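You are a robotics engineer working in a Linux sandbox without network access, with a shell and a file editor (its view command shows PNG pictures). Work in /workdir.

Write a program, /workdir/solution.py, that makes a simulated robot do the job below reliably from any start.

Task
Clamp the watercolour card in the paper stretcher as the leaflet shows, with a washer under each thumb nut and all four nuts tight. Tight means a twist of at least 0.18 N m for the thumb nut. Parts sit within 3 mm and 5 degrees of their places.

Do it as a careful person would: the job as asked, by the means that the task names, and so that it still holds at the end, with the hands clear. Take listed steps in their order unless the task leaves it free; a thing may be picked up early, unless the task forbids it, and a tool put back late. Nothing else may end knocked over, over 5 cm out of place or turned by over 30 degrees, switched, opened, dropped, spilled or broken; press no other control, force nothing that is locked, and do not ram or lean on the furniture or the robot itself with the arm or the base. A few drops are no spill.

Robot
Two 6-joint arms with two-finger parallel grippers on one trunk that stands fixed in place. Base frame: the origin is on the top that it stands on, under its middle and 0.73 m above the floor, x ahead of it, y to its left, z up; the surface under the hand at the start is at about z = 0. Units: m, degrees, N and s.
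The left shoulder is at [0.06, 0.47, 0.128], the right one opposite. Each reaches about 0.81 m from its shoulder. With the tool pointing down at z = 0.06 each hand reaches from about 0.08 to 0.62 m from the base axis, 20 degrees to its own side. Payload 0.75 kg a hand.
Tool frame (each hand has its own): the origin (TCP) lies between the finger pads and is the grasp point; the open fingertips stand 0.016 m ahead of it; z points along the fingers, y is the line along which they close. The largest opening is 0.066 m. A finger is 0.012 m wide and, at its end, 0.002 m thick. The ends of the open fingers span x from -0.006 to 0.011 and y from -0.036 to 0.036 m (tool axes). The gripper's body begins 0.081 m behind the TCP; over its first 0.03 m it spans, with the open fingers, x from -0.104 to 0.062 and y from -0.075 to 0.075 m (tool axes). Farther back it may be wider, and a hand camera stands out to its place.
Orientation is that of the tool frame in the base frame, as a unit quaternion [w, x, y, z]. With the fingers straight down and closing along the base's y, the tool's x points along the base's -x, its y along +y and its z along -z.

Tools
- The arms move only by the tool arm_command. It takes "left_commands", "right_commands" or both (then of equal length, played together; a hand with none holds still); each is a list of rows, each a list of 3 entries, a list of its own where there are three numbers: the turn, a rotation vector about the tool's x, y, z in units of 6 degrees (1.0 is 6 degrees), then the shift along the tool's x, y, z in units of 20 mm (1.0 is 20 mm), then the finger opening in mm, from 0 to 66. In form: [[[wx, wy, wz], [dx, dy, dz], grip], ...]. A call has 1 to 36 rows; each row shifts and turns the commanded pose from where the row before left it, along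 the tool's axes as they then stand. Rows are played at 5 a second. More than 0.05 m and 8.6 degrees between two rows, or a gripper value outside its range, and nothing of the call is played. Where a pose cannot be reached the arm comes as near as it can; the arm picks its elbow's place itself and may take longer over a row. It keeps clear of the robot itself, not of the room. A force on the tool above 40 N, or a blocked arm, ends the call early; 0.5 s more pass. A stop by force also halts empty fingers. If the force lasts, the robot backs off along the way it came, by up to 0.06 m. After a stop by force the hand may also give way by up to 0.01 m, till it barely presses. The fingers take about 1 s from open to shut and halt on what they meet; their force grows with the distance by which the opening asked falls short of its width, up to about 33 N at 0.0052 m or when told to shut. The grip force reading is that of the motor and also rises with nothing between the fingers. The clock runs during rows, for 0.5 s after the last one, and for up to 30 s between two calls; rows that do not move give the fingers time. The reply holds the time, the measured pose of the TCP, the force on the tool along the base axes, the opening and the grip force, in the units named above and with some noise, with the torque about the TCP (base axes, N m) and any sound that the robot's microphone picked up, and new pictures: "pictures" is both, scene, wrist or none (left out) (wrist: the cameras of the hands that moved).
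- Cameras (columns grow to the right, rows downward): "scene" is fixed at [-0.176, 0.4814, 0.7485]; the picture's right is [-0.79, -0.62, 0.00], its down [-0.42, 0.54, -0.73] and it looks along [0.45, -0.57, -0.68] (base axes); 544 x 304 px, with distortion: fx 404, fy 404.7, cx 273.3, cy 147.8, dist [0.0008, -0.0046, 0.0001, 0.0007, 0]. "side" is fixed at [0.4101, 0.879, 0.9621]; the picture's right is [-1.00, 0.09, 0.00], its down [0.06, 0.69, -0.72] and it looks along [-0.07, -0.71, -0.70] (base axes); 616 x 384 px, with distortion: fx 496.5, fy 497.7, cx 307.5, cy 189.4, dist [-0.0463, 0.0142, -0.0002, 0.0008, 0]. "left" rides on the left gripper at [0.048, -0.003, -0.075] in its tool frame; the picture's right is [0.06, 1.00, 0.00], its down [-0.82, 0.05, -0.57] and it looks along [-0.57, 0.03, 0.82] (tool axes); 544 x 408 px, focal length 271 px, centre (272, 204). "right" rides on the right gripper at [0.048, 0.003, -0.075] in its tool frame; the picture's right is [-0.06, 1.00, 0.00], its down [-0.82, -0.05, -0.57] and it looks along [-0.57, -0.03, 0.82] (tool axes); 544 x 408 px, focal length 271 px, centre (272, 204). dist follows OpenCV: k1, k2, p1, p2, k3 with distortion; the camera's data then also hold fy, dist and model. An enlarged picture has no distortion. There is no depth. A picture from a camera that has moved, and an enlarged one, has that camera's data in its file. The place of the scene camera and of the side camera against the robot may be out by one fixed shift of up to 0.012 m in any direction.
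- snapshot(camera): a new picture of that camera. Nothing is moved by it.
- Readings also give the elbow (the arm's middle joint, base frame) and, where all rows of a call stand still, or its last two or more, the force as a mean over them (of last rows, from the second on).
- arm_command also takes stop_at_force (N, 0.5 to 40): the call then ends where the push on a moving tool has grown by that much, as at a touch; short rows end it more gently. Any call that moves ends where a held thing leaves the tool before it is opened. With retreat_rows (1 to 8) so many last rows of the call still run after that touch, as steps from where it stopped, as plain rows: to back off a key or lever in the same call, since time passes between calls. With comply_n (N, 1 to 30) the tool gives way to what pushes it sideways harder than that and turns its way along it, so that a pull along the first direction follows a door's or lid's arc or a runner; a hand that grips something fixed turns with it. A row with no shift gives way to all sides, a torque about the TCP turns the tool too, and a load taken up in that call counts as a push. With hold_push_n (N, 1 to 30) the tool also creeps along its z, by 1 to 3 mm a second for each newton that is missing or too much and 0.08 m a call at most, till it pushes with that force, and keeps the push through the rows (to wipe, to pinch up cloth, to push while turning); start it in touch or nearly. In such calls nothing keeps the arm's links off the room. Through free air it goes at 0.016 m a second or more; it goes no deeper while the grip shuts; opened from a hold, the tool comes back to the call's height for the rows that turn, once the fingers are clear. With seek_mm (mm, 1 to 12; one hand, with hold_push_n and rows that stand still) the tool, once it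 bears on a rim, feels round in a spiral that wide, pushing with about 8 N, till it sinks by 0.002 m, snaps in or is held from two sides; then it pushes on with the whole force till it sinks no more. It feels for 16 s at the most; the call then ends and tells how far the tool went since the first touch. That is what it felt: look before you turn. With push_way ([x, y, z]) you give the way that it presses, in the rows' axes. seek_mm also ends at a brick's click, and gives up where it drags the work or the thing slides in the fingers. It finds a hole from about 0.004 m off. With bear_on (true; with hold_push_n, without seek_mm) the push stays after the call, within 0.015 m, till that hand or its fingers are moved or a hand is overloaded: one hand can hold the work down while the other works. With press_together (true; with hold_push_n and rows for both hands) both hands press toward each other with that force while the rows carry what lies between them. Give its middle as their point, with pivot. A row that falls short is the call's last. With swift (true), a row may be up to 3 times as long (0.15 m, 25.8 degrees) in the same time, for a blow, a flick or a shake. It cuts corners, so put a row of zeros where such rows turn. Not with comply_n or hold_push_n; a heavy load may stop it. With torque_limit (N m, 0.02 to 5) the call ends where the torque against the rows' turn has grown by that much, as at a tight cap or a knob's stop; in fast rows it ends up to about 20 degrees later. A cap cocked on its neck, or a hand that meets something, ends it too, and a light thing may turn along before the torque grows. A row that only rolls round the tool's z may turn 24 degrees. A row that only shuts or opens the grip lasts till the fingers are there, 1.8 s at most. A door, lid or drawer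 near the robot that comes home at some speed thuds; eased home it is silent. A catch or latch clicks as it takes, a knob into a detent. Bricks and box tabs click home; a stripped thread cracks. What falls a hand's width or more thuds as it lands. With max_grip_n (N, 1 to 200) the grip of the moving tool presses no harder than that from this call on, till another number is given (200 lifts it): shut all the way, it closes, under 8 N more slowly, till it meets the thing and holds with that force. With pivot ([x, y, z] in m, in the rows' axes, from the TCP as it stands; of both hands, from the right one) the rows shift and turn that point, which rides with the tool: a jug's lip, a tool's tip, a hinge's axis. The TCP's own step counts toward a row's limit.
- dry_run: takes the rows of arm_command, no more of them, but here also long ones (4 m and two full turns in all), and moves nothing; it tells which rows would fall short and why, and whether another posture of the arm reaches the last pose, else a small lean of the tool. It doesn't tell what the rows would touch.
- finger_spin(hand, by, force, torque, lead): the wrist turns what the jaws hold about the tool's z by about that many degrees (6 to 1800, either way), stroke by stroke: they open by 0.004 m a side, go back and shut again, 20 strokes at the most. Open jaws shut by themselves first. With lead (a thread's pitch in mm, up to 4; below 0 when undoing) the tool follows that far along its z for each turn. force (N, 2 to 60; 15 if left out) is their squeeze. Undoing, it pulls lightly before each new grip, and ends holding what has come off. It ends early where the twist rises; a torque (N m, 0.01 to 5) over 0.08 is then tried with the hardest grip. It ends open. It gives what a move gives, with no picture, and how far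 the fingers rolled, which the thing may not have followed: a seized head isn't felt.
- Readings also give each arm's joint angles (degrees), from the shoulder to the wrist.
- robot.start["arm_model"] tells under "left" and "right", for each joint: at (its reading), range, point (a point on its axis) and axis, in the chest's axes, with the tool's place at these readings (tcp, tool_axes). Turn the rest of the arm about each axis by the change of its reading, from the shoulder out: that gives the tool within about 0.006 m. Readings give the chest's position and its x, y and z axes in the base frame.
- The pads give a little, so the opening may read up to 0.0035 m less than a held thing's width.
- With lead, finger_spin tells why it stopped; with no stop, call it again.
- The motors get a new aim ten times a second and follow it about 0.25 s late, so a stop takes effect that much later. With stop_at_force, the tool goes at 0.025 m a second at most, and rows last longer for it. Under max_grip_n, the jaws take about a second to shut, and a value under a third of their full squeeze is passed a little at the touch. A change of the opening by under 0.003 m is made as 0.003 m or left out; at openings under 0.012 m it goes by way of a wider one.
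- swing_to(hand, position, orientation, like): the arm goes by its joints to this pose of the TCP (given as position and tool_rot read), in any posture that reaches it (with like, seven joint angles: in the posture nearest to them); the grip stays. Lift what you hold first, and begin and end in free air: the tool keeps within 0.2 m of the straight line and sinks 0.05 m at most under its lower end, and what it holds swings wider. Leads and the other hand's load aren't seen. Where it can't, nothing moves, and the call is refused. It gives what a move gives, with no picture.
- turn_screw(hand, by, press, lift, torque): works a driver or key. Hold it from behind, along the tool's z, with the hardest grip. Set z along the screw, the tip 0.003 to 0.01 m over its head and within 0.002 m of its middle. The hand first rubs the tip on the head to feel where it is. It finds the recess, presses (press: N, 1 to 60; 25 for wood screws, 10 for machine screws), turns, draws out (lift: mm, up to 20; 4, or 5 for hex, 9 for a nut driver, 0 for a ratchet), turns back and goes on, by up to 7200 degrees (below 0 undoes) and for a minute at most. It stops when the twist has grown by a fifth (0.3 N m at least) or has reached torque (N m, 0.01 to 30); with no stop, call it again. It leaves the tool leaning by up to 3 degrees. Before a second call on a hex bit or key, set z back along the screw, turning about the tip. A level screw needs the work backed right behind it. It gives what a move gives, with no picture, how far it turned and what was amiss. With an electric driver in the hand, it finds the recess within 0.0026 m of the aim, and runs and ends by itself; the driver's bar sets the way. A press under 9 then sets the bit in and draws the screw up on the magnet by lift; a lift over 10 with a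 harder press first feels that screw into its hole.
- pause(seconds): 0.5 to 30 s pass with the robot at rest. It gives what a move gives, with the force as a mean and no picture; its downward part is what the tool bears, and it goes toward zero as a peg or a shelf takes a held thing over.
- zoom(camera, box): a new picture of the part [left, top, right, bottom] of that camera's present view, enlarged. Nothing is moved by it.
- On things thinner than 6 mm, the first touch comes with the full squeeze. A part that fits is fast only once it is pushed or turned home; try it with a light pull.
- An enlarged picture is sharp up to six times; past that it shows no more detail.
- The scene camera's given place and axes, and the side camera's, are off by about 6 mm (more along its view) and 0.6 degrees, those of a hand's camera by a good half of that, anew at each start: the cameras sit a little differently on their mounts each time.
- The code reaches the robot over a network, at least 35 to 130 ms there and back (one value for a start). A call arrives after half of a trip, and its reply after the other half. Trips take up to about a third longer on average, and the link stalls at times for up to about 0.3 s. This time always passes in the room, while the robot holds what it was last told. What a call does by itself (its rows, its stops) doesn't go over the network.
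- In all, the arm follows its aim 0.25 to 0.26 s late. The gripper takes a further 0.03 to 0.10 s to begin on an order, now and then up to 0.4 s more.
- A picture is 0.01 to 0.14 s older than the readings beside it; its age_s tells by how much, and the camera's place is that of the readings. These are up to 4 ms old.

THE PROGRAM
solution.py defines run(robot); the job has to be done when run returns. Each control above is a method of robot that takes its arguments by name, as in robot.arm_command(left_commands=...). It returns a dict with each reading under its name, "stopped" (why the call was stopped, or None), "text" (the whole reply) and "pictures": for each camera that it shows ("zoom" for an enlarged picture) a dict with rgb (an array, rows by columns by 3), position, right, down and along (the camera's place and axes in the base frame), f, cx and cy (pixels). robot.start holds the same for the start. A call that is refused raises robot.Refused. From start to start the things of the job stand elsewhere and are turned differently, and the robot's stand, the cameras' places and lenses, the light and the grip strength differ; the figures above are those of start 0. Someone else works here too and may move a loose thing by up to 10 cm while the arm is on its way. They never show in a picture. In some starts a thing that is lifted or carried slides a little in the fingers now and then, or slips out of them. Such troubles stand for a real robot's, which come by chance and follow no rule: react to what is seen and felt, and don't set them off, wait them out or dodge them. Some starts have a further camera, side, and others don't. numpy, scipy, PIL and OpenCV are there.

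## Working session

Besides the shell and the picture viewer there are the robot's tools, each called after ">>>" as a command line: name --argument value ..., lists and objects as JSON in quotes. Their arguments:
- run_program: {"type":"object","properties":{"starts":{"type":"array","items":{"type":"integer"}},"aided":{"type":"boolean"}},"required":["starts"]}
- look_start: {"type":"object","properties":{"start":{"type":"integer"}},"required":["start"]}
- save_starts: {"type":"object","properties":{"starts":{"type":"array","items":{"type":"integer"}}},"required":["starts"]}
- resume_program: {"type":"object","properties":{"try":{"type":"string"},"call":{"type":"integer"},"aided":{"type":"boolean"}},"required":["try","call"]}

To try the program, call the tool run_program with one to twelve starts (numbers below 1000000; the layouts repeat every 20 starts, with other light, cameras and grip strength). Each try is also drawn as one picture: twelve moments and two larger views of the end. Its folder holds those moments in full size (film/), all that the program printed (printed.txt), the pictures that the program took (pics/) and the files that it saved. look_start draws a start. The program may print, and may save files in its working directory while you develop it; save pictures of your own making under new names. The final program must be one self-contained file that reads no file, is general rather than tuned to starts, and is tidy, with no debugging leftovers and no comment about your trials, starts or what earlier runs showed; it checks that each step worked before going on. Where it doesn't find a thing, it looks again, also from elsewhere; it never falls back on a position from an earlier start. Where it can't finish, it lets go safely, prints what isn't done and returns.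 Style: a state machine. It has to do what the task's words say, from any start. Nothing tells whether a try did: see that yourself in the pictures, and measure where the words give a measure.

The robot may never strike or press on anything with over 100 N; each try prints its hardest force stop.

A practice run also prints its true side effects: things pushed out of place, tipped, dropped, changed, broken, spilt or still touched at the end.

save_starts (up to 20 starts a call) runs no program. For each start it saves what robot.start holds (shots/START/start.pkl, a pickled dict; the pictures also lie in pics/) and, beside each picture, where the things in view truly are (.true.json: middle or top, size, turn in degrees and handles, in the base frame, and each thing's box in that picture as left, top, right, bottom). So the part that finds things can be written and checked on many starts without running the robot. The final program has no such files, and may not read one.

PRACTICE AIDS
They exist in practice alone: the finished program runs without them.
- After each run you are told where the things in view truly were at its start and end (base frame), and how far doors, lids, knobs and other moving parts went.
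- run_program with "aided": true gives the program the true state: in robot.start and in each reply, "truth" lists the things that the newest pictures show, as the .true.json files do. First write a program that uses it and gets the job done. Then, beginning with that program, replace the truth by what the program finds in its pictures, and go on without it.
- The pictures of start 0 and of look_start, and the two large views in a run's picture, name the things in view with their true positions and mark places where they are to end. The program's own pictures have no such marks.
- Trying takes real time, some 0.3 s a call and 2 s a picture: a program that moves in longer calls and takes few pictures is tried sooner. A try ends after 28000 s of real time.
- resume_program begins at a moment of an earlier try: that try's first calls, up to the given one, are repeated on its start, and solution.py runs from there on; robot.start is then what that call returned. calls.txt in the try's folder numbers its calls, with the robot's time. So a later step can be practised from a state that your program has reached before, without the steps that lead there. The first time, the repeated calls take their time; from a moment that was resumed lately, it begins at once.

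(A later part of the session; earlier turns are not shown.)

```bash
cd /workdir; cat runs/020_start6/out.txt | cut -c1-200 | sed -n '20,215p'
```

```text
   candidate washer 0.88 0.81 [298.56 311.23  21.79]
   candidate washer 0.86 0.81 [298.33 197.47  22.17]
   candidate washer 0.86 0.82 [298.51 140.4   22.82]
   candidate washer 0.49 0.44 [ 300.67 -472.07   15.63]
[30 t=116 r=92 c=27] CHOOSE 
[30 t=116 r=92 c=27] INSPECT card [418. 226.  41.]
   inspect card [418.36 226.03  40.67] tilt 0 0.90 [0.82 0.99]
[32 t=144 r=100 c=27] PLAN 
   move right cost 27 seat 0 pitch 90 [-27.   0. 105.] [357.98 -53.75  35.  ]
[32 t=144 r=101 c=29] TAKE 
   check card 0.89 0.52 [ 0.06 -0.17 -0.01 -0.56 -0.04  0.36]     TRUE err [-0.5 -0.2  0. ] dyaw -0.0 tilt 0/0 [0.42, 0.222, 0.041] #34
   before [-0.18  0.23  0.1  -1.02 -0.02 -1.02] [ 4.8  7.8 -1.3]
   check card 0.83 0.40 [ 0.05 -0.14 -0.04  0.2  -0.08  0.12]     TRUE err [-0.3 -0.3  0.2] dyaw -0.1 tilt 0/0 [0.42, 0.222, 0.041] #38
   under [-0.14 -0.13  0.14  1.24 -1.01  0.77] [-6.7 -9.3  0.5]
   scooped [-0.77  0.12 -0.13  1.4   0.12 -6.24] [ 6.5  8.5 -3.8]
   shut gap 0.4
[42 t=168 r=115 c=29] SEAT 
   measured 0.96 0.85 2 [ 0.19  0.03 -0.14 -0.63  0.53 -3.62]     TRUE err [-0.7 -1.  -2.2] dyaw -0.0 tilt 18/19 [0.361, -0.055, 0.115] #46
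   over [ 0.01 -0.08  0.01  0.01  0.27  1.22] [ 4.4  3.4 -3.1]
   down [ 0.    0.07 -0.13  0.31 -0.19 -0.48] [0.1 0.9 2.3]
   out [-0.13 -0.13 -0.08  1.57 -0.22  0.46] [-1.2 -2.3 -4.3]
   out [-0.09 -0.04 -0.04 -0.92  0.05  0.3 ] [-0.6 -2.  -5. ]
   out [ 0.17  0.07  0.26 -1.71  1.29 -0.13] [-4.2 -3.8  0.2]
   out [ 0.01  0.46  0.35 -1.51  2.3   1.44] [ 5.4  3.4 -1.4]
   out [ 0.    0.16  0.38 -1.83  1.4   1.6 ] [ 1.3  1.3 -2.3]
[57 t=204 r=143 c=30] VERIFY 
   base 0.92 0.74 229 [ 0.   -0.   -0.04  0.24  0.32 -0.08]
   seated? 0.99 1.00 2 [ 0.01  0.06 -0.59 -0.11  1.96  0.31]     TRUE err [0.1 0.3 0.2] dyaw 0.4 tilt 0/0 [0.36, -0.056, 0.035] #60
[60 t=217 r=149 c=30] NUDGE 
   touch [-0.06 -0.04 -0.41  0.38 -0.17  0.8 ] [ 0.3 -1.9  9.4]
   dragged [ 0.67 -0.5  -0.04  0.6   1.59  3.94] [ 0.8  2.5 13.9]
[70 t=232 r=163 c=31] CHOOSE 
[70 t=232 r=163 c=31] VERIFY 
   base 0.95 0.87 231 [ 0.   -0.   -0.01 -0.51 -0.25  0.13]
   seated? 0.99 1.00 2 [-0.09 -0.05  0.19  1.83  2.19  0.19]     TRUE err [-0.4  0.3  0.2] dyaw 0.1 tilt 0/0 [0.362, -0.056, 0.035] #72
[72 t=239 r=166 c=31] NUDGE 
   touch [-0.01 -0.06  0.14  0.69  0.9   0.75] [ 0.7  1.9 12.2]
   dragged [ 0.53 -0.44 -0.05  1.08  1.73  3.97] [ 3.6  5.9 13.2]
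[82 t=254 r=178 c=32] CHOOSE 
[82 t=254 r=178 c=32] VERIFY 
   base 0.96 0.89 229 [-0.   -0.    0.    0.19  0.03  0.16]
   seated? 0.99 0.99 2 [ 0.07 -0.19  0.34 -0.52 -0.79  1.21]     TRUE err [0.4 0.3 1.4] dyaw 0.3 tilt 0/0 [0.359, -0.059, 0.035] #84
[84 t=262 r=182 c=32] CHOOSE 
[84 t=262 r=182 c=32] INSPECT long bar [ 357. -239.   20.]
   inspect long bar [ 357.51 -238.77   20.43] tilt 1 0.96 [0.97 0.96]
[86 t=269 r=186 c=32] PLAN 
   move right cost 2 seat 1 pitch 0 [ 3.   0.  10.5] [275.9 -53.5  44.2]
[86 t=269 r=186 c=32] TAKE 
   check long bar 0.95 0.91 [-0.04 -0.18  0.06  0.01 -0.45 -0.51]     TRUE err [-0.3 -0.5 -0.1] dyaw 0.0 tilt 0/0 [0.36, -0.243, 0.02] #87
   check long bar 0.94 0.82 [-0.04 -0.38  0.09  0.04 -0.06 -0.28]     TRUE err [-0.2 -0.5 -0.4] dyaw 0.0 tilt 0/0 [0.36, -0.243, 0.02] #89
   at grasp [ 0.03  0.18 -0.16  0.9  -0.34  0.1 ] [0.5 0.5 2.8]
   check long bar 0.94 0.89 [-0.04 -0.37  0.07 -0.03  0.13 -0.26]     TRUE err [-0.3 -0.4 -0.6] dyaw 0.0 tilt 0/0 [0.36, -0.243, 0.02] #90
   shut gap 25.3
   grip long bar 0.95 0.93 0.90 [-0.03 -0.48 -0.08  0.42  0.09 -1.04] gap 25.3
   lifted TRUE err [-0.2 -0.3  0.3] dyaw -0.2 tilt 0/0 [0.359, -0.246, 0.049] #92
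[92 t=279 r=193 c=33] SEAT 
   grip long bar 0.97 0.97 0.91 [ 0.35 -0.12 -0.07  0.98 -0.04 -0.3 ] gap 25.3
   brought TRUE err [-0.  -0.9  0.6] dyaw 0.3 tilt 0/0 [0.28, -0.058, 0.089] #93
   base 0.00 0.00 4 [0. 0. 0. 0. 0. 0.]
   lower 4 [-0.22 -0.    0.05  0.25  0.39 -1.28] [ 3.   4.4 -1.3]     TRUE err [ 0.2 -1.5 -0.1] dyaw 0.0 tilt 0/1 [0.278, -0.056, 0.08] #95
   lower -1 [ 0.02 -0.26  0.05  0.53 -0.36 -1.85] [1.7 1.4 1.5]     TRUE err [-0.5 -1.2  0.3] dyaw 0.0 tilt 0/0 [0.279, -0.057, 0.074] #99
   lower -6 [ 0.16  0.03  0.17 -0.83 -0.4   1.2 ] [0.3 0.3 1.6]     TRUE err [ 0.1 -1.2  0.4] dyaw 0.1 tilt 0/0 [0.277, -0.057, 0.072] #100
   grip long bar 0.97 0.97 0.91 [-0.28 -0.37  0.01  0.06  0.03  0.03] gap 25.3
   depth 3.8
   lower -33 [ 0.03  0.09  0.18 -0.41 -0.23  1.66] [0.4 0.4 2.3]     TRUE err [-0.5 -1.1 -0.1] dyaw 0.1 tilt 0/0 [0.278, -0.057, 0.046] #101
   grip long bar 0.94 0.92 0.84 [-0.31 -0.37  0.09 -0.28  0.09  0.27] gap 25.3
   depth 30.8 of 33.0
[103 t=297 r=209 c=33] VERIFY 
   base 0.96 0.91 259 [-0.   -0.    0.1  -0.14 -0.04 -0.04]
   seated? 0.90 0.87 2 [-0.05 -1.4  -0.01 -0.55  0.95 -0.22]     TRUE err [-0.8 -0.1 -0.1] dyaw 0.0 tilt 1/0 [0.278, -0.057, 0.044] #105
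[105 t=303 r=212 c=34] CHOOSE 
[105 t=303 r=212 c=34] INSPECT long bar [ 308. -291.   20.]
   inspect long bar [ 307.62 -290.51   20.34] tilt 1 0.96 [0.97 0.95]
[107 t=312 r=216 c=34] PLAN 
   move right cost 7 seat 0 pitch 10 [ 3.   0.  11.3] [439.76 -53.69  44.17]
[107 t=312 r=216 c=34] TAKE 
   check long bar 0.95 0.80 [-0.04 -0.14  0.04 -0.57 -0.55  0.15]     TRUE err [-0.7 -0.4  0.5] dyaw -0.1 tilt 0/0 [0.31, -0.295, 0.02] #108
   check long bar 0.93 0.68 [-0.02 -0.25  0.    0.18  0.1  -0.31]     TRUE err [-0.5 -0.3  0.2] dyaw -0.2 tilt 0/0 [0.31, -0.295, 0.02] #110
   at grasp [-0.15  0.21 -0.03  0.37 -1.78 -0.18] [1.5 0.3 2.6]
   check long bar 0.91 0.49 [-0.01 -0.23  0.05  0.17 -0.29 -0.01]     TRUE err [-0.3 -0.5  0.2] dyaw -0.1 tilt 0/0 [0.31, -0.295, 0.02] #111
   shut gap 25.3
   grip long bar 0.91 0.85 0.46 [ 0.03 -0.27 -0.01  0.14  0.04 -0.31] gap 25.3
   lifted TRUE err [-0.8 -0.4  0.3] dyaw -0.3 tilt 0/0 [0.308, -0.297, 0.048] #113
[113 t=323 r=224 c=35] SEAT 
   grip long bar 0.90 0.89 0.46 [-0.36 -0.39  0.06 -0.15  0.07  0.03] gap 25.3
   brought TRUE err [-0.5 -0.5 -0. ] dyaw 0.3 tilt 0/0 [0.444, -0.057, 0.09] #114
   base 0.00 0.00 3 [0. 0. 0. 0. 0. 0.]
   lower 4 [ 0.13 -0.21  0.04  0.72  0.54  1.4 ] [ 6.5  5.6 -0.3]     TRUE err [-0.5 -0.3  0.6] dyaw 0.1 tilt 0/1 [0.443, -0.057, 0.082] #120
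   lower -1 [-0.32  0.18  0.02 -0.35 -0.75 -0.89] [-3.4 -3.7 -0.6]     TRUE err [ 0.4 -0.7  0.3] dyaw 0.1 tilt 0/1 [0.441, -0.058, 0.075] #124
   lower -6 [ 0.3   0.04  0.01  0.91  0.11 -1.48] [2.  2.4 0.6]     TRUE err [-0.3 -0.7 -0.3] dyaw 0.1 tilt 0/0 [0.443, -0.057, 0.07] #125
   grip long bar 0.90 0.88 0.51 [-0.11  0.06 -0.07  0.64 -0.02 -0.31] gap 25.3
   depth 6.8
   lower -33 [ 0.34  0.07 -0.05  1.3   0.15  2.14] [0.3 0.5 2.2]     TRUE err [ 0.1 -0.6  0.3] dyaw 0.0 tilt 0/0 [0.443, -0.057, 0.046] #126
   grip long bar 0.90 0.89 0.67 [ 0.14 -0.05 -0.02  0.76 -0.04 -0.12] gap 25.3
   depth 30.1 of 33.0
[128 t=345 r=244 c=36] VERIFY 
   base 0.89 0.83 89 [-0.   -0.   -0.05 -0.06 -0.23  0.02]
   seated? 0.92 0.80 2 [ 0.11 -0.85  0.1   0.82  0.67 -0.13]     TRUE err [-0.5 -0.5  0.1] dyaw 0.1 tilt 1/0 [0.443, -0.057, 0.044] #130
[130 t=355 r=248 c=36] CHOOSE 
[130 t=355 r=248 c=36] INSPECT short bar [ 300. -351.   21.]
   inspect short bar [ 300.04 -351.6    20.51] tilt 1 0.98 [0.98 0.98]
[132 t=364 r=253 c=37] PLAN 
   move right cost 3 seat 1 pitch 0 [ 3.   0.  10.5] [ 357.6  -166.92   44.18]
[132 t=364 r=253 c=37] TAKE 
   check short bar 0.97 0.99 [ 0.06 -0.15  0.04 -0.26 -0.26  0.08]     TRUE err [-0.9 -0.2  0.6] dyaw 0.4 tilt 0/0 [0.303, -0.356, 0.02] #133
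   check short bar 0.98 1.00 [ 0.04 -0.19  0.03 -0.12 -0.16 -0.4 ]     TRUE err [-1.  -0.3  0.2] dyaw 0.4 tilt 0/0 [0.303, -0.356, 0.02] #134
   at grasp [ 0.04 -0.17 -0.09  0.02  1.57 -0.66] [ 1.6 -0.3  4.1]
   check short bar 0.97 0.97 [ 0.06 -0.21  0.04  0.15 -0.14  0.34]     TRUE err [-0.9 -0.5  0.5] dyaw 0.4 tilt 0/0 [0.303, -0.356, 0.02] #135
   shut gap 25.1
   grip short bar 0.99 1.00 1.00 [-0.04 -0.2   0.18 -0.43  0.08 -0.06] gap 25.1
   lifted TRUE err [-0.7 -0.4  0.6] dyaw -0.1 tilt 1/0 [0.302, -0.354, 0.051] #137
[137 t=373 r=259 c=37] SEAT 
   grip short bar 0.99 1.00 0.99 [-0.17 -0.01  0.02  0.08  0.01  0.01] gap 25.1
   brought TRUE err [-0.6  0.3  0.8] dyaw -0.0 tilt 0/0 [0.36, -0.17, 0.078] #138
   base 0.00 0.00 0 [0. 0. 0. 0. 0. 0.]
   lower 4 [ 0.    0.06 -0.12 -0.62  0.15 -0.84] [ 4.5  3.7 -1.9]     TRUE err [-0.9 -0.   0.3] dyaw -0.1 tilt 0/0 [0.36, -0.171, 0.072] #141
   lower -1 [ 0.05 -0.14  0.1   0.05  0.04 -0.46] [ 0.   0.6 -1. ]     TRUE err [-1.2 -0.1 -0.3] dyaw 0.1 tilt 0/0 [0.361, -0.171, 0.068] #145
   lower -6 [ 0.15 -0.17 -0.03  0.05 -0.48  1.46] [0.8 0.9 0.5]     TRUE err [-1.2 -0.6  0.6] dyaw -0.0 tilt 0/0 [0.361, -0.171, 0.064] #146
   grip short bar 0.99 1.00 1.00 [ 0.08 -0.04 -0.03  0.27 -0.01 -0.15] gap 25.1
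   depth 4.1
   lower -25 [ 0.21  0.02 -0.18  0.37 -0.02  1.51] [-0.2 -0.5  2.6]     TRUE err [-0.9 -0.1  0.7] dyaw -0.2 tilt 0/0 [0.361, -0.171, 0.045] #147
   grip short bar 0.92 0.87 0.63 [-0.02 -0.06 -0.04  0.46 -0.02 -0.19] gap 25.1
   depth 23.2 of 25.0
[149 t=389 r=273 c=38] VERIFY 
   base 0.97 0.95 117 [ 0.   -0.    0.08 -0.01  0.17  0.07]
   seated? 0.95 0.88 2 [-0.56  0.   -0.17  0.57  0.35 -0.35]     TRUE err [-0.5  0.4 -0.1] dyaw -0.1 tilt 1/0 [0.361, -0.171, 0.044] #151
[151 t=399 r=278 c=38] CHOOSE 
[151 t=399 r=278 c=38] INSPECT short bar [ 379. -462.   21.]
   inspect short bar [ 379.21 -462.02   19.95] tilt 1 0.97 [0.98 0.97]
[153 t=409 r=283 c=39] PLAN 
   move right cost 19 seat 0 pitch 20 [ 3.    0.   11.97] [357.63  59.25  44.26]
[153 t=409 r=283 c=39] TAKE 
   check short bar 0.97 1.00 [ 0.14 -0.37 -0.02 -0.51 -0.31  0.7 ]     TRUE err [-0.9 -0.6  0.7] dyaw 0.3 tilt 0/0 [0.382, -0.466, 0.02] #154
   check short bar 0.97 0.97 [ 0.16 -0.42 -0.03 -0.23 -0.23 -0.01]     TRUE err [-1.1 -0.8  0.6] dyaw 0.2 tilt 0/0 [0.382, -0.466, 0.02] #155
   at grasp [ 0.25  0.06 -0.34  0.75 -0.68 -0.82] [0.6 0.2 2.8]
   check short bar 0.98 0.99 [ 0.22 -0.61 -0.04 -0.13 -0.11 -0.1 ]     TRUE err [-1.2 -0.9  0.5] dyaw 0.2 tilt 1/0 [0.382, -0.466, 0.02] #156
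   shut gap 25.3
   grip short bar 0.99 1.00 1.00 [ 0.37 -0.42  0.16 -0.11  0.12 -0.35] gap 25.3
   lifted TRUE err [-0.7 -0.3  0.5] dyaw -0.5 tilt 1/0 [0.38, -0.466, 0.048] #158
[158 t=419 r=290 c=39] SEAT 
   grip short bar 0.99 0.99 0.98 [-0.3  -0.23  0.07  0.07 -0.05  1.51] gap 25.1
   brought TRUE err [1.  0.3 0.5] dyaw 0.2 tilt 0/1 [0.355, 0.057, 0.079] #160
   base 0.00 0.00 0 [0. 0. 0. 0. 0. 0.]
   lower 4 [ 0.03  0.07 -0.12  0.41  0.16  0.25] [ 3.   7.5 -2. ]     TRUE err [1.9 0.1 0.5] dyaw -0.0 tilt 0/1 [0.358, 0.055, 0.073] #165
   lower -1 [ 0.11 -0.01 -0.   -0.16  0.17  1.23] [1.7 3.1 2.9]     TRUE err [1.4 0.2 0.5] dyaw 0.1 tilt 0/0 [0.358, 0.055, 0.069] #167
   lower -6 [-0.04 -0.25  0.06  0.72 -0.44 -1.63] [3.5 6.7 1.6]     TRUE err [ 1.3  0.6 -0.3] dyaw 0.1 tilt 0/0 [0.359, 0.054, 0.062] #168
   grip short bar 0.97 0.96 0.91 [ 0.08 -0.34 -0.01 -0.22 -0.03 -0.04] gap 25.1
   depth 7.5
   lower -25 [ 0.45 -0.54  0.18  1.28  0.34  5.72] [2.  1.7 5.5]     TRUE err [0.9 0.4 0.1] dyaw 0.3 tilt 1/2 [0.36, 0.055, 0.05] #169
   grip short bar 0.94 0.92 0.56 [-0.07 -2.42 -0.09 -0.09 -0.03 -0.02] gap 25.1
   depth 16.5 of 25.0
[171 t=441 r=309 c=40] VERIFY 
   base 0.90 0.71 89 [ 0.   -0.   -0.21  0.39 -0.46  0.  ]
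   seated? 0.95 0.88 2 [-1.3   0.16  0.03 -0.6   1.21  0.29]     TRUE err [-0.3 -0.3  0.5] dyaw -0.1 tilt 1/0 [0.36, 0.056, 0.044] #175
[175 t=460 r=316 c=40] CHOOSE 
[175 t=460 r=316 c=40] INSPECT washer [299. 140.  23.]
   inspect washer [297.92 140.39  23.64] tilt 0 0.91 [0.91 0.9 ]
[177 t=468 r=320 c=41] PLAN 
   move left cost 0 seat 1 pitch 0 [ 3.   0.  12.8] [276.42  59.04  57.25]
[177 t=468 r=320 c=41] TAKE 
   check washer 0.87 0.80 [ 0.01  0.01  0.    0.32 -0.21 -0.72]     TRUE err [ 0.1 -0.1  0.9]  tilt 0/0 [0.3, 0.136, 0.022] #178
   check washer 0.81 0.69 [-0.    0.05 -0.   -0.46 -0.27 -0.66]     TRUE err [-0.4 -0.4  0.3]  tilt 0/0 [0.3, 0.136, 0.022] #179
   at grasp [-0.04 -0.2  -0.02  1.23  0.61  0.24] [ 0.5 -0.6  2.7]
   check washer 0.80 0.66 [-0.01 -0.05  0.    0.45 -0.25  0.2 ]     TRUE err [ 0.1 -0.7  0.5]  tilt 0/0 [0.3, 0.136, 0.022] #180
   shut gap 18.1
   grip washer 0.78 0.78 0.66 [ -0.27 -15.78  -0.13  -0.98  -0.07   0.44] gap 18.6
   lifted TRUE err [-0.2 -0.6 -1.2]  tilt 15/0 [0.3, 0.137, 0.052] #182
[182 t=476 r=326 c=41] SEAT 
   grip washer 0.73 0.73 0.57 [ 0.24  2.89  0.08  0.72  0.04 -1.11] gap 18.6
   brought TRUE err [-0.9  0.2  0.4]  tilt 3/15 [0.278, 0.055, 0.086] #183
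   base 1.00 0.00 18 [-0.    0.    0.25  0.01  0.74 -0.  ]
   lower 4 [ 0.    0.03 -0.01 -0.21 -0.37 -0.82] [ 6.2 -9.3  0.2]     TRUE err [-0.4  0.7  0.4]  tilt 0/13 [0.278, 0.054, 0.074] #186
   lower -1 [ 0.12  0.05 -0.05 -0.37  0.26  0.23] [-5.1  8.  -0.9]     TRUE err [-0.5  0.4  0.5]  tilt 0/13 [0.278, 0.055, 0.07] #190
   lower -6 [-0.26  0.05  0.02  0.13 -0.49  1.39] [ 0.3 -1.9  3.2]     TRUE err [-0.   0.5 -0.4]  tilt 0/12 [0.278, 0.054, 0.067] #191
   grip washer 0.87 0.87 0.81 [-0.19 -7.97 -0.06 -1.05  0.04  1.47] gap 18.6
   depth 6.3
   lower -14 [-0.1   0.    0.01  0.25  0.1   1.63] [-0.3 -1.9  3.6]     TRUE err [-0.9  0.2  0.9]  tilt 0/13 [0.279, 0.055, 0.058] #192
   grip washer 0.76 0.76 0.62 [ 0.31 -8.69 -0.2  -0.64 -0.08  0.43] gap 18.6
   depth 12.9 of 17.0
[194 t=491 r=343 c=42] VERIFY 
   base 0.92 0.87 66 [ 0.    0.   -0.06  0.11 -0.58  0.01]
   seated? 0.93 0.92 2 [ 0.13 -1.    0.   -0.52  0.53  0.66]     TRUE err [-0.4  0.1  0.9]  tilt 1/0 [0.278, 0.055, 0.054] #196
[196 t=498 r=347 c=42] CHOOSE 
[196 t=498 r=347 c=42] INSPECT washer [298. 197.  22.]
   inspect washer [298.09 197.37  23.28] tilt 0 0.90 [0.86 0.94]
[198 t=506 r=351 c=43] PLAN 
   move left cost 7 seat 3 pitch 4 [ 3.    0.   13.14] [440.17  58.98  57.28]
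[198 t=506 r=351 c=43] TAKE 
   check washer 0.86 0.82 [ 0.08  0.   -0.    0.18 -0.17 -0.34]     TRUE err [ 0.  -0.1  0.9]  tilt 0/0 [0.3, 0.193, 0.022] #199
   check washer 0.85 0.79 [ 0.09  0.03  0.   -0.11 -0.03 -0.51]     TRUE err [-0.1 -0.1  0.4]  tilt 0/0 [0.3, 0.193, 0.022] #200
   at grasp [-0.16 -0.11  0.02  0.97 -1.39  0.04] [ 0.7 -0.6  1. ]
   check washer 0.81 0.73 [ 0.11  0.01 -0.    0.03  0.01 -0.37]     TRUE err [-0.  -0.1  0. ]  tilt 0/0 [0.3, 0.193, 0.022] #201
   shut gap 18.8
   grip washer 0.91 0.91 0.84 [ 0.26  0.31 -0.07 -1.14 -0.01 -1.26] gap 18.8
   lifted TRUE err [ 0.5 -0.6  0.4]  tilt 1/1 [0.3, 0.194, 0.051] #203
[203 t=513 r=356 c=43] SEAT 
```

```bash
cd /workdir; ls -l --time-style=full-iso runs/020_start*/out.txt runs/020_start*/film.png | cut -c24-; tail -5 runs/020_start8/out.txt | cut -c1-200; echo; cat runs/020_start6/out.txt | cut -c1-170 | sed -n '216,500p' | grep -v "check \|base 0\|at grasp\|shut gap\|CHOOSE\|PLAN\|TAKE\|SEAT"
```

```text
t  1323731 1970-01-01 00:00:00.000000000 +0000 runs/020_start0/film.png
t    36030 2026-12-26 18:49:59.237133946 +0000 runs/020_start0/out.txt
t  1383491 1970-01-01 00:00:00.000000000 +0000 runs/020_start3/film.png
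t    55284 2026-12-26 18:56:20.569050710 +0000 runs/020_start3/out.txt
t  1290526 1970-01-01 00:00:00.000000000 +0000 runs/020_start6/film.png
t    37188 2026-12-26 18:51:48.408987484 +0000 runs/020_start6/out.txt
t 74784384 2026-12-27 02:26:34.103439046 +0000 runs/020_start8/out.txt
[507 t=1257 r=27998 c=13815] GIVE_UP 
[507 t=1257 r=27998 c=13815] FINISH 
TROUBLE 66.10000000000001 is not a number from 0 to 66
[507 t=1257 r=27998 c=13815] GIVE_UP 
[507 t=1257 r=27998 c=13815] FINISH 

   grip washer 0.93 0.93 0.85 [ 0.13  0.42 -0.04  0.12 -0.   -0.18] gap 18.8
   brought TRUE err [-0.3  0.5  0.2]  tilt 1/0 [0.441, 0.053, 0.086] #204
   lower 4 [ 0.03 -0.02 -0.03  0.32  0.06  1.5 ] [-1.6  1.8 -2.8]     TRUE err [ 0.1 -0.   0.8]  tilt 0/1 [0.442, 0.055, 0.076] #208
   lower -1 [-0.29 -0.18  0.38  0.53 -0.37 -0.99] [ 2.2 -3.   1.4]     TRUE err [ 0.3 -0.5  0.3]  tilt 0/1 [0.442, 0.055, 0.069] #211
   lower -6 [-0.15 -0.07  0.08  0.41  0.07  1.84] [-1.1  0.9  1.3]     TRUE err [ 0.2 -0.   0.1]  tilt 0/1 [0.442, 0.055, 0.067] #212
   grip washer 0.92 0.92 0.86 [-0.24  0.06  0.01  0.05 -0.02 -0.05] gap 18.8
   depth 4.1
   lower -14 [-0.14 -0.16  0.02  0.64 -0.69  2.7 ] [ 1.8 -2.3  2.2]     TRUE err [-0.6  0.2  1. ]  tilt 0/1 [0.443, 0.054, 0.059] #213
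   grip washer 0.83 0.83 0.69 [-0.11  0.14  0.04  0.06  0.   -0.12] gap 18.8
   depth 11.2 of 17.0
[215 t=530 r=373 c=44] VERIFY 
   seated? 0.88 0.84 2 [ 0.34  1.    0.    0.48 -0.45  0.79]     TRUE err [0.3 0.5 1.1]  tilt 1/0 [0.442, 0.054, 0.054] #217
[217 t=537 r=377 c=44] INSPECT washer [298. 254.  22.]
   inspect washer [298.08 254.24  23.5 ] tilt 0 0.89 [0.91 0.88]
   move left cost 37 seat None pitch 0 [ 3.   0.  12.8] [222.88  25.98  15.76]
   grip washer 0.89 0.89 0.79 [-0.01  0.56 -0.   -0.18 -0.01  0.21] gap 18.8
   lifted TRUE err [ 0.1 -0.1  0. ]  tilt 0/0 [0.3, 0.25, 0.051] #225
[225 t=556 r=388 c=45] PUT_DOWN 
   grip washer 0.93 0.93 0.87 [ 0.26 -0.26  0.    0.19  0.01 -0.36] gap 18.8
   put down TRUE err [-0.7 -0.9  0.7]  tilt 0/0 [0.225, 0.023, 0.016] #228
[230 t=565 r=396 c=45] INSPECT washer [222.  26.  17.]
   inspect washer [222.25  26.51  15.66] tilt 1 0.96 [0.92 0.97]
   move right cost 6 seat 0 pitch 0 [ 3.   0.  12.8] [ 275.97 -166.99   57.25]
   grip washer 0.91 0.91 0.83 [ 0.1   1.05  0.11 -0.38  0.06 -0.24] gap 17.7
   lifted TRUE err [ 0.4 -0.3  0.2]  tilt 2/1 [0.221, 0.022, 0.035] #244
   grip washer 0.88 0.88 0.72 [-0.05 -0.03  0.03 -0.05  0.01  0.19] gap 17.7
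   brought TRUE err [ 0.  -0.8 -0.1]  tilt 0/0 [0.28, -0.17, 0.081] #245
   lower 4 [ 0.13 -0.25  0.11 -0.03  0.53  0.78] [ 1.4  0.7 -2.1]     TRUE err [-0.2  0.3  0. ]  tilt 0/1 [0.278, -0.171, 0.076] #250
   lower -1 [ 0.27  0.01 -0.39  0.07 -0.64 -0.48] [0.7 0.7 2.9]     TRUE err [-0.2 -0.9  0.8]  tilt 0/1 [0.278, -0.171, 0.069] #251
   lower -6 [ 0.05 -0.14 -0.02 -0.16 -0.46 -0.53] [ 0.6 -0.2  2. ]     TRUE err [-0.4 -0.8  0.7]  tilt 0/0 [0.278, -0.171, 0.064] #252
   grip washer 0.83 0.83 0.76 [ 0.06  0.2  -0.03  0.12 -0.01 -0.35] gap 17.7
   depth 6.2
   lower -14 [ 0.03 -0.13  0.2  -0.54  0.77  0.13] [0.7 0.1 2.6]     TRUE err [ 0.3 -0.5  0.4]  tilt 0/0 [0.277, -0.17, 0.057] #253
   grip washer 0.89 0.89 0.77 [-0.61  0.5   0.04  0.21  0.   -0.48] gap 17.7
   depth 13.4 of 17.0
[255 t=613 r=433 c=47] VERIFY 
   seated? 0.93 0.92 2 [-0.32 -0.36  0.   -0.32  0.46  0.08]     TRUE err [-0.4  0.3  0.3]  tilt 0/0 [0.278, -0.171, 0.054] #257
[257 t=620 r=437 c=47] INSPECT washer [299. 311.  22.]
   inspect washer [298.15 311.29  23.09] tilt 1 0.89 [0.93 0.83]
   move left cost 38 seat None pitch 0 [ 3.   0.  12.8] [223.08  26.24  15.75]
   grip washer 0.91 0.91 0.78 [ 0.16  0.11 -0.02 -0.92 -0.   -0.33] gap 17.7
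   lifted TRUE err [0.3 0.1 0.2]  tilt 1/0 [0.299, 0.308, 0.053] #265
[265 t=644 r=450 c=49] PUT_DOWN 
   grip washer 0.92 0.92 0.77 [ 0.1  -0.17 -0.01 -0.04  0.    0.07] gap 17.7
   put down TRUE err [-0.6 -0.7  0.8]  tilt 0/0 [0.226, 0.023, 0.017] #269
[271 t=655 r=459 c=49] INSPECT washer [223.  27.  18.]
   inspect washer [222.81  28.27  15.36] tilt 1 0.93 [0.92 0.96]
   move right cost 8 seat 2 pitch 0 [ 3.   0.  12.8] [ 439.83 -167.05   57.25]
   grip washer 0.89 0.89 0.76 [ 0.29  0.62  0.1  -0.06  0.06 -0.45] gap 18.4
   lifted TRUE err [ 0.4 -1.   0. ]  tilt 1/1 [0.225, 0.021, 0.036] #285
   grip washer 0.87 0.87 0.72 [-0.01 -0.51 -0.01 -0.08 -0.    0.2 ] gap 18.4
   brought TRUE err [-0.2 -0.7  0.1]  tilt 0/0 [0.445, -0.173, 0.08] #286
   lower 4 [ 0.08 -0.01 -0.01  0.12  0.49  0.02] [5.9 4.6 0.9]     TRUE err [-0.2 -0.9  0.3]  tilt 0/0 [0.442, -0.17, 0.075] #289
   lower -1 [-0.03  0.1  -0.2  -0.21  0.15 -1.01] [ 6.5  5.7 -0.8]     TRUE err [-0.6 -0.3  0.2]  tilt 0/0 [0.442, -0.171, 0.069] #292
   lower -6 [ 0.15 -0.05  0.07  0.14  0.64  0.88] [-0.2 -0.4  2.1]     TRUE err [-0.2 -0.8  0.1]  tilt 0/0 [0.442, -0.17, 0.066] #293
   grip washer 0.88 0.88 0.73 [-0.08 -0.44 -0.01 -0.02 -0.01  0.05] gap 18.4
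   depth 5.2
   lower -14 [ 0.15 -0.15  0.22  0.31  0.45  0.66] [-0.2  0.3  2. ]     TRUE err [-1.  -1.  -0.1]  tilt 0/0 [0.443, -0.17, 0.058] #294
   grip washer 0.77 0.77 0.66 [-0.23  0.02  0.07  0.11  0.03 -0.24] gap 18.4
   depth 13.1 of 17.0
[296 t=702 r=497 c=50] VERIFY 
   seated? 0.88 0.81 2 [ 0.18 -1.08 -0.   -0.12 -0.27 -0.18]     TRUE err [ 0.2 -1.   0.1]  tilt 1/0 [0.442, -0.171, 0.054] #298
[298 t=709 r=501 c=51] INSPECT thumb nut [206. -71.  20.]
   inspect thumb nut [205.85 -71.35  20.15] tilt 0 0.91 [0.93 0.9 ]
   move right cost 3 seat 0 pitch 0 [ 1.  0. 11.] [ 276.18 -167.53   70.27]
   grip thumb nut 0.94 0.94 0.85 [-0.3  -0.3   0.05 -1.74  0.02 -1.79] gap 23.2
   lifted TRUE err [-0.1 -0.6  1.1]  tilt 0/0 [0.207, -0.077, 0.049] #306
   grip thumb nut 0.91 0.92 0.77 [-0.09  0.06  0.   -0.02  0.02  0.08] gap 23.2
   brought TRUE err [-0.2 -0.4  1.1]  tilt 0/0 [0.282, -0.172, 0.087] #307
   lower 4 [ 0.   -0.05 -0.13  0.23 -0.72  0.74] [-0.6  0.7 -3.9]     TRUE err [-1. -1.  1.]  tilt 0/0 [0.279, -0.171, 0.081] #311
   lower -1 [ 0.27 -0.25  0.05  0.66  1.19  1.79] [ 0.   1.3 11.8]     TRUE err [-0.6 -1.   1.1]  tilt 0/0 [0.279, -0.169, 0.077] #315
   lower -6 [ 0.81 -0.36  0.09  1.15  2.47  4.78] [-0.8  0.4 14.5]     TRUE err [-1.1 -0.7  0.1]  tilt 1/10 [0.28, -0.168, 0.076] #316
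   grip thumb nut 0.96 0.98 0.96 [-0.16 10.24  0.04  0.06  0.   -0.8 ] gap 23.2
   depth 0.3
   lower 12 [-0.47  0.49 -0.03 -1.42 -2.07 -4.93] [-0.4 -0.5 -4.2]     TRUE err [-0.8 -0.4  0.3]  tilt 1/12 [0.277, -0.173, 0.084] #317
   grip thumb nut 0.94 0.95 0.94 [ 0.2  11.4  -0.06  0.01  0.01 -0.85] gap 23.0
   measured 0.94 0.94 0 [-0.1   0.05  0.   -0.03 -0.05  0.07]     TRUE err [-0.8 -0.4  1.3]  tilt 12/12 [0.277, -0.173, 0.084] #317
   lower 4 [ 0.02 -0.03  0.17 -0.49 -0.3  -0.59] [ 0.6 -0.1 -4.2]     TRUE err [-0.5 -0.6  0.7]  tilt 0/0 [0.277, -0.171, 0.08] #320
   lower -1 [ 0.44 -0.12 -0.13  0.42  1.57  1.59] [-2.3 -0.3  8. ]     TRUE err [-0.6 -0.6  0.9]  tilt 0/0 [0.278, -0.169, 0.077] #324
   lower -6 [ 0.71 -0.4  -0.03  1.11  2.74  5.1 ] [-2.1 -1.3 13.7]     TRUE err [-0.9 -0.4  0.4]  tilt 1/7 [0.279, -0.168, 0.076] #325
   grip thumb nut 0.92 0.91 0.88 [-0.02  7.78  0.05 -0.    0.02 -0.69] gap 23.0
   depth 0.2
   lower 12 [-0.55  0.05  0.25 -0.48 -2.33 -2.98] [-0.2  0.2 -3.4]     TRUE err [-0.5 -0.7  0.3]  tilt 1/8 [0.277, -0.173, 0.086] #326
   grip thumb nut 0.91 0.88 0.85 [-0.07  7.99  0.11  0.01  0.04 -0.72] gap 23.0
   measured 0.90 0.83 0 [-0.07  0.05 -0.   -0.03 -0.06  0.06]     TRUE err [-0.7 -0.8  1.1]  tilt 9/8 [0.277, -0.173, 0.086] #326
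   lower 4 [-0.07  0.05 -0.05 -0.01  0.55 -0.36] [ 3.4  5.8 -0.7]     TRUE err [-0.4 -0.5  0.9]  tilt 0/0 [0.278, -0.17, 0.08] #327
   lower -1 [ 0.38 -0.03 -0.24  0.39  1.53  1.51] [0.  0.6 8.9]     TRUE err [-1.  -0.5  0.8]  tilt 0/0 [0.279, -0.169, 0.077] #331
   lower -6 [ 0.7  -0.61  0.42  1.04  2.53  4.46] [-0.5  1.2 10.9]     TRUE err [-0.3 -1.5 -0.2]  tilt 1/11 [0.279, -0.167, 0.076] #332
   grip thumb nut 0.85 0.79 0.70 [ 0.17 11.75 -0.41 -0.17 -0.02 -1.34] gap 22.8
   depth 0.1
   lower 12 [-0.52  0.1   0.19 -1.57 -4.03 -3.26] [-0.9 -1.4 -3.7]     TRUE err [-1.  -1.2 -0. ]  tilt 1/15 [0.277, -0.174, 0.086] #333
   grip thumb nut 0.58 0.33 0.17 [ 1.65  3.72 -0.4  -2.55  0.39  3.21] gap 22.8
   measured 0.81 0.36 2 [-6.22  6.24 -1.33 -0.21 -1.98  2.2 ]     TRUE err [ 0.2  0.  -0. ]  tilt 13/15 [0.277, -0.174, 0.086] #335
   lower 4 [ 0.15  0.34 -0.06  0.22 -0.37 -0.48] [ 3.2  4.9 -1.7]     TRUE err [ 0.2  0.5 -0.2]  tilt 0/2 [0.278, -0.172, 0.081] #337
   lower -1 [-0.   -0.03  0.01  0.13  0.22 -1.05] [2.4 0.5 2.8]     TRUE err [ 0.1  0.1 -0.8]  tilt 0/3 [0.278, -0.171, 0.076] #338
   lower -6 [-0.23  0.31  0.16  0.16  0.78 -1.38] [-0.9 -2.9  6.4]     TRUE err [ 0.1  0.6 -0.1]  tilt 0/0 [0.278, -0.171, 0.07] #339
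   grip thumb nut 0.86 0.82 0.75 [ 0.42 -0.02  0.5   1.2   0.35 -1.9 ] gap 22.8
   depth 6.4
   lower -7 [ 0.02 -0.    0.02  0.31  0.46 -0.45] [ 4.8  4.7 -2.1]     TRUE err [ 0.3  0.3 -0.2]  tilt 0/0 [0.278, -0.171, 0.07] #340
   grip thumb nut 0.87 0.84 0.82 [ 0.32  0.32  0.6   1.19  0.34 -1.91] gap 22.8
   depth 6.5 of 13.0
[342 t=773 r=562 c=55] VERIFY 
   seated? 0.89 0.91 2 [ 0.37  0.23  0.   -0.28 -0.15  6.48]     TRUE err [-0.9 -0.2  0.8]  tilt 0/0 [0.278, -0.171, 0.07] #345
[345 t=783 r=567 c=55] TIGHTEN 
[345 t=783 r=567 c=55] VERIFY 
   seated? 0.89 0.90 2 [-0.21  0.15 -0.   -0.24 -0.04  6.09]     TRUE err [-0.9 -0.1  0.4]  tilt 0/0 [0.278, -0.171, 0.07] #347
[347 t=788 r=570 c=55] INSPECT thumb nut [512. 107.  20.]
   inspect thumb nut [511.12 107.13  20.61] tilt 0 0.89 [0.89 0.91]
   move left cost 5 seat 3 pitch 10 [ 1.78  0.   10.96] [439.5   59.07  70.34]
   grip thumb nut 0.96 1.00 0.99 [ 0.25  0.35 -0.13 -0.24 -0.02 -0.12] gap 24.7
   lifted TRUE err [-0.4  0.7  1.3]  tilt 1/1 [0.512, 0.103, 0.045] #358
   grip thumb nut 0.92 0.97 0.91 [-0.02 -0.15 -0.   -0.01 -0.01 -0.01] gap 24.7
   brought TRUE err [0.  0.5 0.8]  tilt 1/1 [0.439, 0.053, 0.091] #359
   lower 4 [ 0.08 -0.12 -0.1  -0.13 -0.08  0.11] [ 0.1 -0.6  1.6]     TRUE err [-0.5  0.6  0.5]  tilt 0/0 [0.442, 0.054, 0.081] #361
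   lower -1 [ 0.29  0.05 -0.09  0.16  0.22 -1.26] [ 0.2 -1.1  0.5]     TRUE err [-0.2 -0.   1.1]  tilt 0/0 [0.442, 0.055, 0.074] #363
   lower -6 [-0.05  0.12  0.37  0.09  0.17 -0.27] [ 3.  -3.9  7.1]     TRUE err [-0.3 -0.1  1.1]  tilt 0/0 [0.442, 0.055, 0.07] #364
   grip thumb nut 0.86 0.91 0.70 [ 0.19  0.05 -0.09  0.08 -0.01  0.06] gap 24.7
   depth 6.3
   lower -7 [-0.1   0.07  0.21  0.14  0.19  0.5 ] [ 2.3 -2.5  6.6]     TRUE err [-0.2 -0.1  0.8]  tilt 0/0 [0.442, 0.055, 0.07] #365
   grip thumb nut 0.84 0.88 0.64 [ 0.28  0.1  -0.11  0.1  -0.01  0.04] gap 24.5
   depth 6.5 of 13.0
[367 t=825 r=596 c=59] VERIFY 
   seated? 0.86 0.82 2 [-0.03  0.28 -0.    0.41  0.42  6.64]     TRUE err [-0.4 -0.1  1. ]  tilt 0/0 [0.442, 0.055, 0.07] #369
[369 t=830 r=599 c=59] TIGHTEN 
[369 t=830 r=599 c=59] VERIFY 
   seated? 0.89 0.90 2 [-0.18 -0.19 -0.    0.1  -0.15  5.54]     TRUE err [-0.6 -0.3 -0.1]  tilt 0/0 [0.442, 0.055, 0.07] #371
[371 t=835 r=602 c=59] INSPECT thumb nut [139. 162.   9.]
   inspect thumb nut [138.9  162.18   9.65] tilt 0 0.91 [0.91 0.93]
   move left cost 10 seat 1 pitch 10 [ 0.91  0.   10.96] [275.44  59.25  70.34]
   grip thumb nut 0.85 0.80 0.59 [ 0.39  0.65  0.07  0.58  0.04 -0.57] gap 24.9
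   lifted TRUE err [-0.4 -0.4  1.8]  tilt 1/0 [0.141, 0.161, 0.037] #378
TROUBLE the left arm was stopped on its way
[379 t=858 r=614 c=60] RECOVER 
[382 t=862 r=615 c=60] INSPECT thumb nut [175. 246.   9.]
   inspect thumb nut [174.   245.61   9.56] tilt 0 0.90 [0.9  0.91]
   move left cost 3 seat 1 pitch 0 [ 1.  0. 11.] [275.44  59.25  70.34]
   grip thumb nut 0.88 0.85 0.80 [-0.15  0.29  0.02 -0.34  0.01 -0.73] gap 24.9
   lifted TRUE err [-0.6 -0.1  0.8]  tilt 0/0 [0.175, 0.242, 0.038] #389
   grip thumb nut 0.89 0.91 0.83 [ 0.44 -0.17 -0.04  0.   -0.01 -0.01] gap 24.9
   brought TRUE err [0.2 0.3 0.9]  tilt 0/0 [0.277, 0.054, 0.089] #390
   lower 4 [ 0.06 -0.17 -0.13 -0.27 -0.4  -0.21] [ 0.6 -1.7  1.9]     TRUE err [-0.3  0.3  1.1]  tilt 0/0 [0.277, 0.054, 0.08] #393
   lower -1 [-0.03 -0.21 -0.08 -0.1   0.19  1.17] [ 0.4 -1.4  2.7]     TRUE err [-0.1 -0.1  1.5]  tilt 0/0 [0.277, 0.055, 0.076] #394
   lower -6 [-0.01 -0.17 -0.04  0.54  0.38 -0.07] [-0.6 -1.4  4.1]     TRUE err [-0.5  0.1  1.3]  tilt 0/0 [0.278, 0.055, 0.07] #395
   grip thumb nut 0.90 0.92 0.83 [ 0.06  0.11 -0.   -0.19  0.    0.15] gap 24.7
   depth 6.2
   lower -7 [-0.02 -0.16 -0.03  0.63  0.38  0.93] [-1.1  0.   6.7]     TRUE err [-0.4  0.   1.3]  tilt 0/0 [0.278, 0.055, 0.07] #396
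   grip thumb nut 0.91 0.93 0.85 [ 0.24  0.12 -0.02 -0.2  -0.    0.16] gap 24.7
   depth 6.2 of 13.0
[398 t=896 r=637 c=62] VERIFY 
   seated? 0.90 0.87 2 [-0.16 -0.32  0.   -0.16  0.8   7.27]     TRUE err [-0.4  0.2  1.6]  tilt 0/0 [0.278, 0.055, 0.07] #400
[400 t=902 r=640 c=62] TIGHTEN 
[400 t=902 r=640 c=62] VERIFY 
   seated? 0.89 0.85 2 [ 0.05 -0.   -0.    0.34  0.25  5.79]     TRUE err [-0.1  0.8  0.1]  tilt 0/0 [0.278, 0.055, 0.07] #402
[402 t=908 r=643 c=62] INSPECT thumb nut [208. 103.  92.]
   inspect thumb nut [197.64  97.97  92.63] tilt 12 0.07 [0.   0.14]
   inspect thumb nut [186.96 123.77  11.22] tilt 24 0.84 [0.93 0.79]
   move left cost 44 seat None pitch 20 [ 0.83  0.   10.85] [222.56 -13.11  21.82]
   grip thumb nut 0.91 0.92 0.86 [-0.16  0.46 -0.07 -0.04  0.03 -0.  ] gap 23.2
   lifted TRUE err [-0.2 -0.1  2.1]  tilt 24/24 [0.188, 0.119, 0.039] #413
[413 t=945 r=664 c=68] PUT_DOWN 
   grip thumb nut 0.88 0.90 0.63 [-0.24  0.61 -0.09  0.28  0.01 -0.24] gap 23.2
   put down TRUE err [ 0.4 -0.2  1.6]  tilt 0/0 [0.226, -0.018, 0.02] #416
[418 t=955 r=672 c=68] INSPECT thumb nut [224. -14.  22.]
   inspect thumb nut [224.05 -13.24  19.01] tilt 1 0.90 [0.92 0.91]
   move right cost 5 seat 2 pitch 0 [ 1.  0. 11.] [ 439.45 -166.26   70.34]
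   grip thumb nut 0.87 0.87 0.69 [-0.19 -0.01  0.12 -0.15  0.08 -1.45] gap 24.7
   lifted TRUE err [-1.  -0.9  1.2]  tilt 0/0 [0.227, -0.02, 0.047] #427
   grip thumb nut 0.83 0.84 0.65 [ 0.1  -0.02 -0.02 -0.07 -0.    0.2 ] gap 24.3
   brought TRUE err [-1.1 -0.6  1.3]  tilt 0/0 [0.443, -0.172, 0.084] #428
   lower 4 [-0.16  0.06  0.09 -0.41 -0.97 -0.95] [ 8.3  5.2 -1.5]     TRUE err [-1.2 -0.5  1.4]  tilt 0/0 [0.442, -0.172, 0.079] #435
   lower -1 [ 0.04  0.4  -0.26 -0.2  -0.89 -0.71] [-0.2  1.3  1.5]     TRUE err [-1.1 -1.4  0.6]  tilt 0/1 [0.442, -0.171, 0.075] #439
   lower -6 [-0.33  0.35 -0.11 -0.48 -0.7  -0.24] [-0.5 -0.7  4.9]     TRUE err [-1.4 -1.3  1.1]  tilt 0/0 [0.442, -0.171, 0.07] #440
   grip thumb nut 0.84 0.85 0.63 [-0.29 -0.64 -0.05 -0.76 -0.07 -0.16] gap 23.2
   depth 6.1
   lower -7 [-0.34  0.31 -0.08 -0.45 -0.8   0.78] [ 4.6  2.6 -0.1]     TRUE err [-1.3 -1.4  1.1]  tilt 0/0 [0.442, -0.171, 0.07] #441
   grip thumb nut 0.85 0.86 0.65 [-0.29 -0.69 -0.05 -0.78 -0.08 -0.12] gap 23.2
   depth 6.1 of 13.0
[443 t=1005 r=708 c=71] VERIFY 
   seated? 0.89 0.87 2 [ 0.05 -1.27 -0.    0.41 -0.24  5.97]     TRUE err [ 0.4 -0.2  0.3]  tilt 1/0 [0.442, -0.171, 0.07] #445
[445 t=1011 r=711 c=72] TIGHTEN 
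[445 t=1011 r=711 c=72] VERIFY 
```

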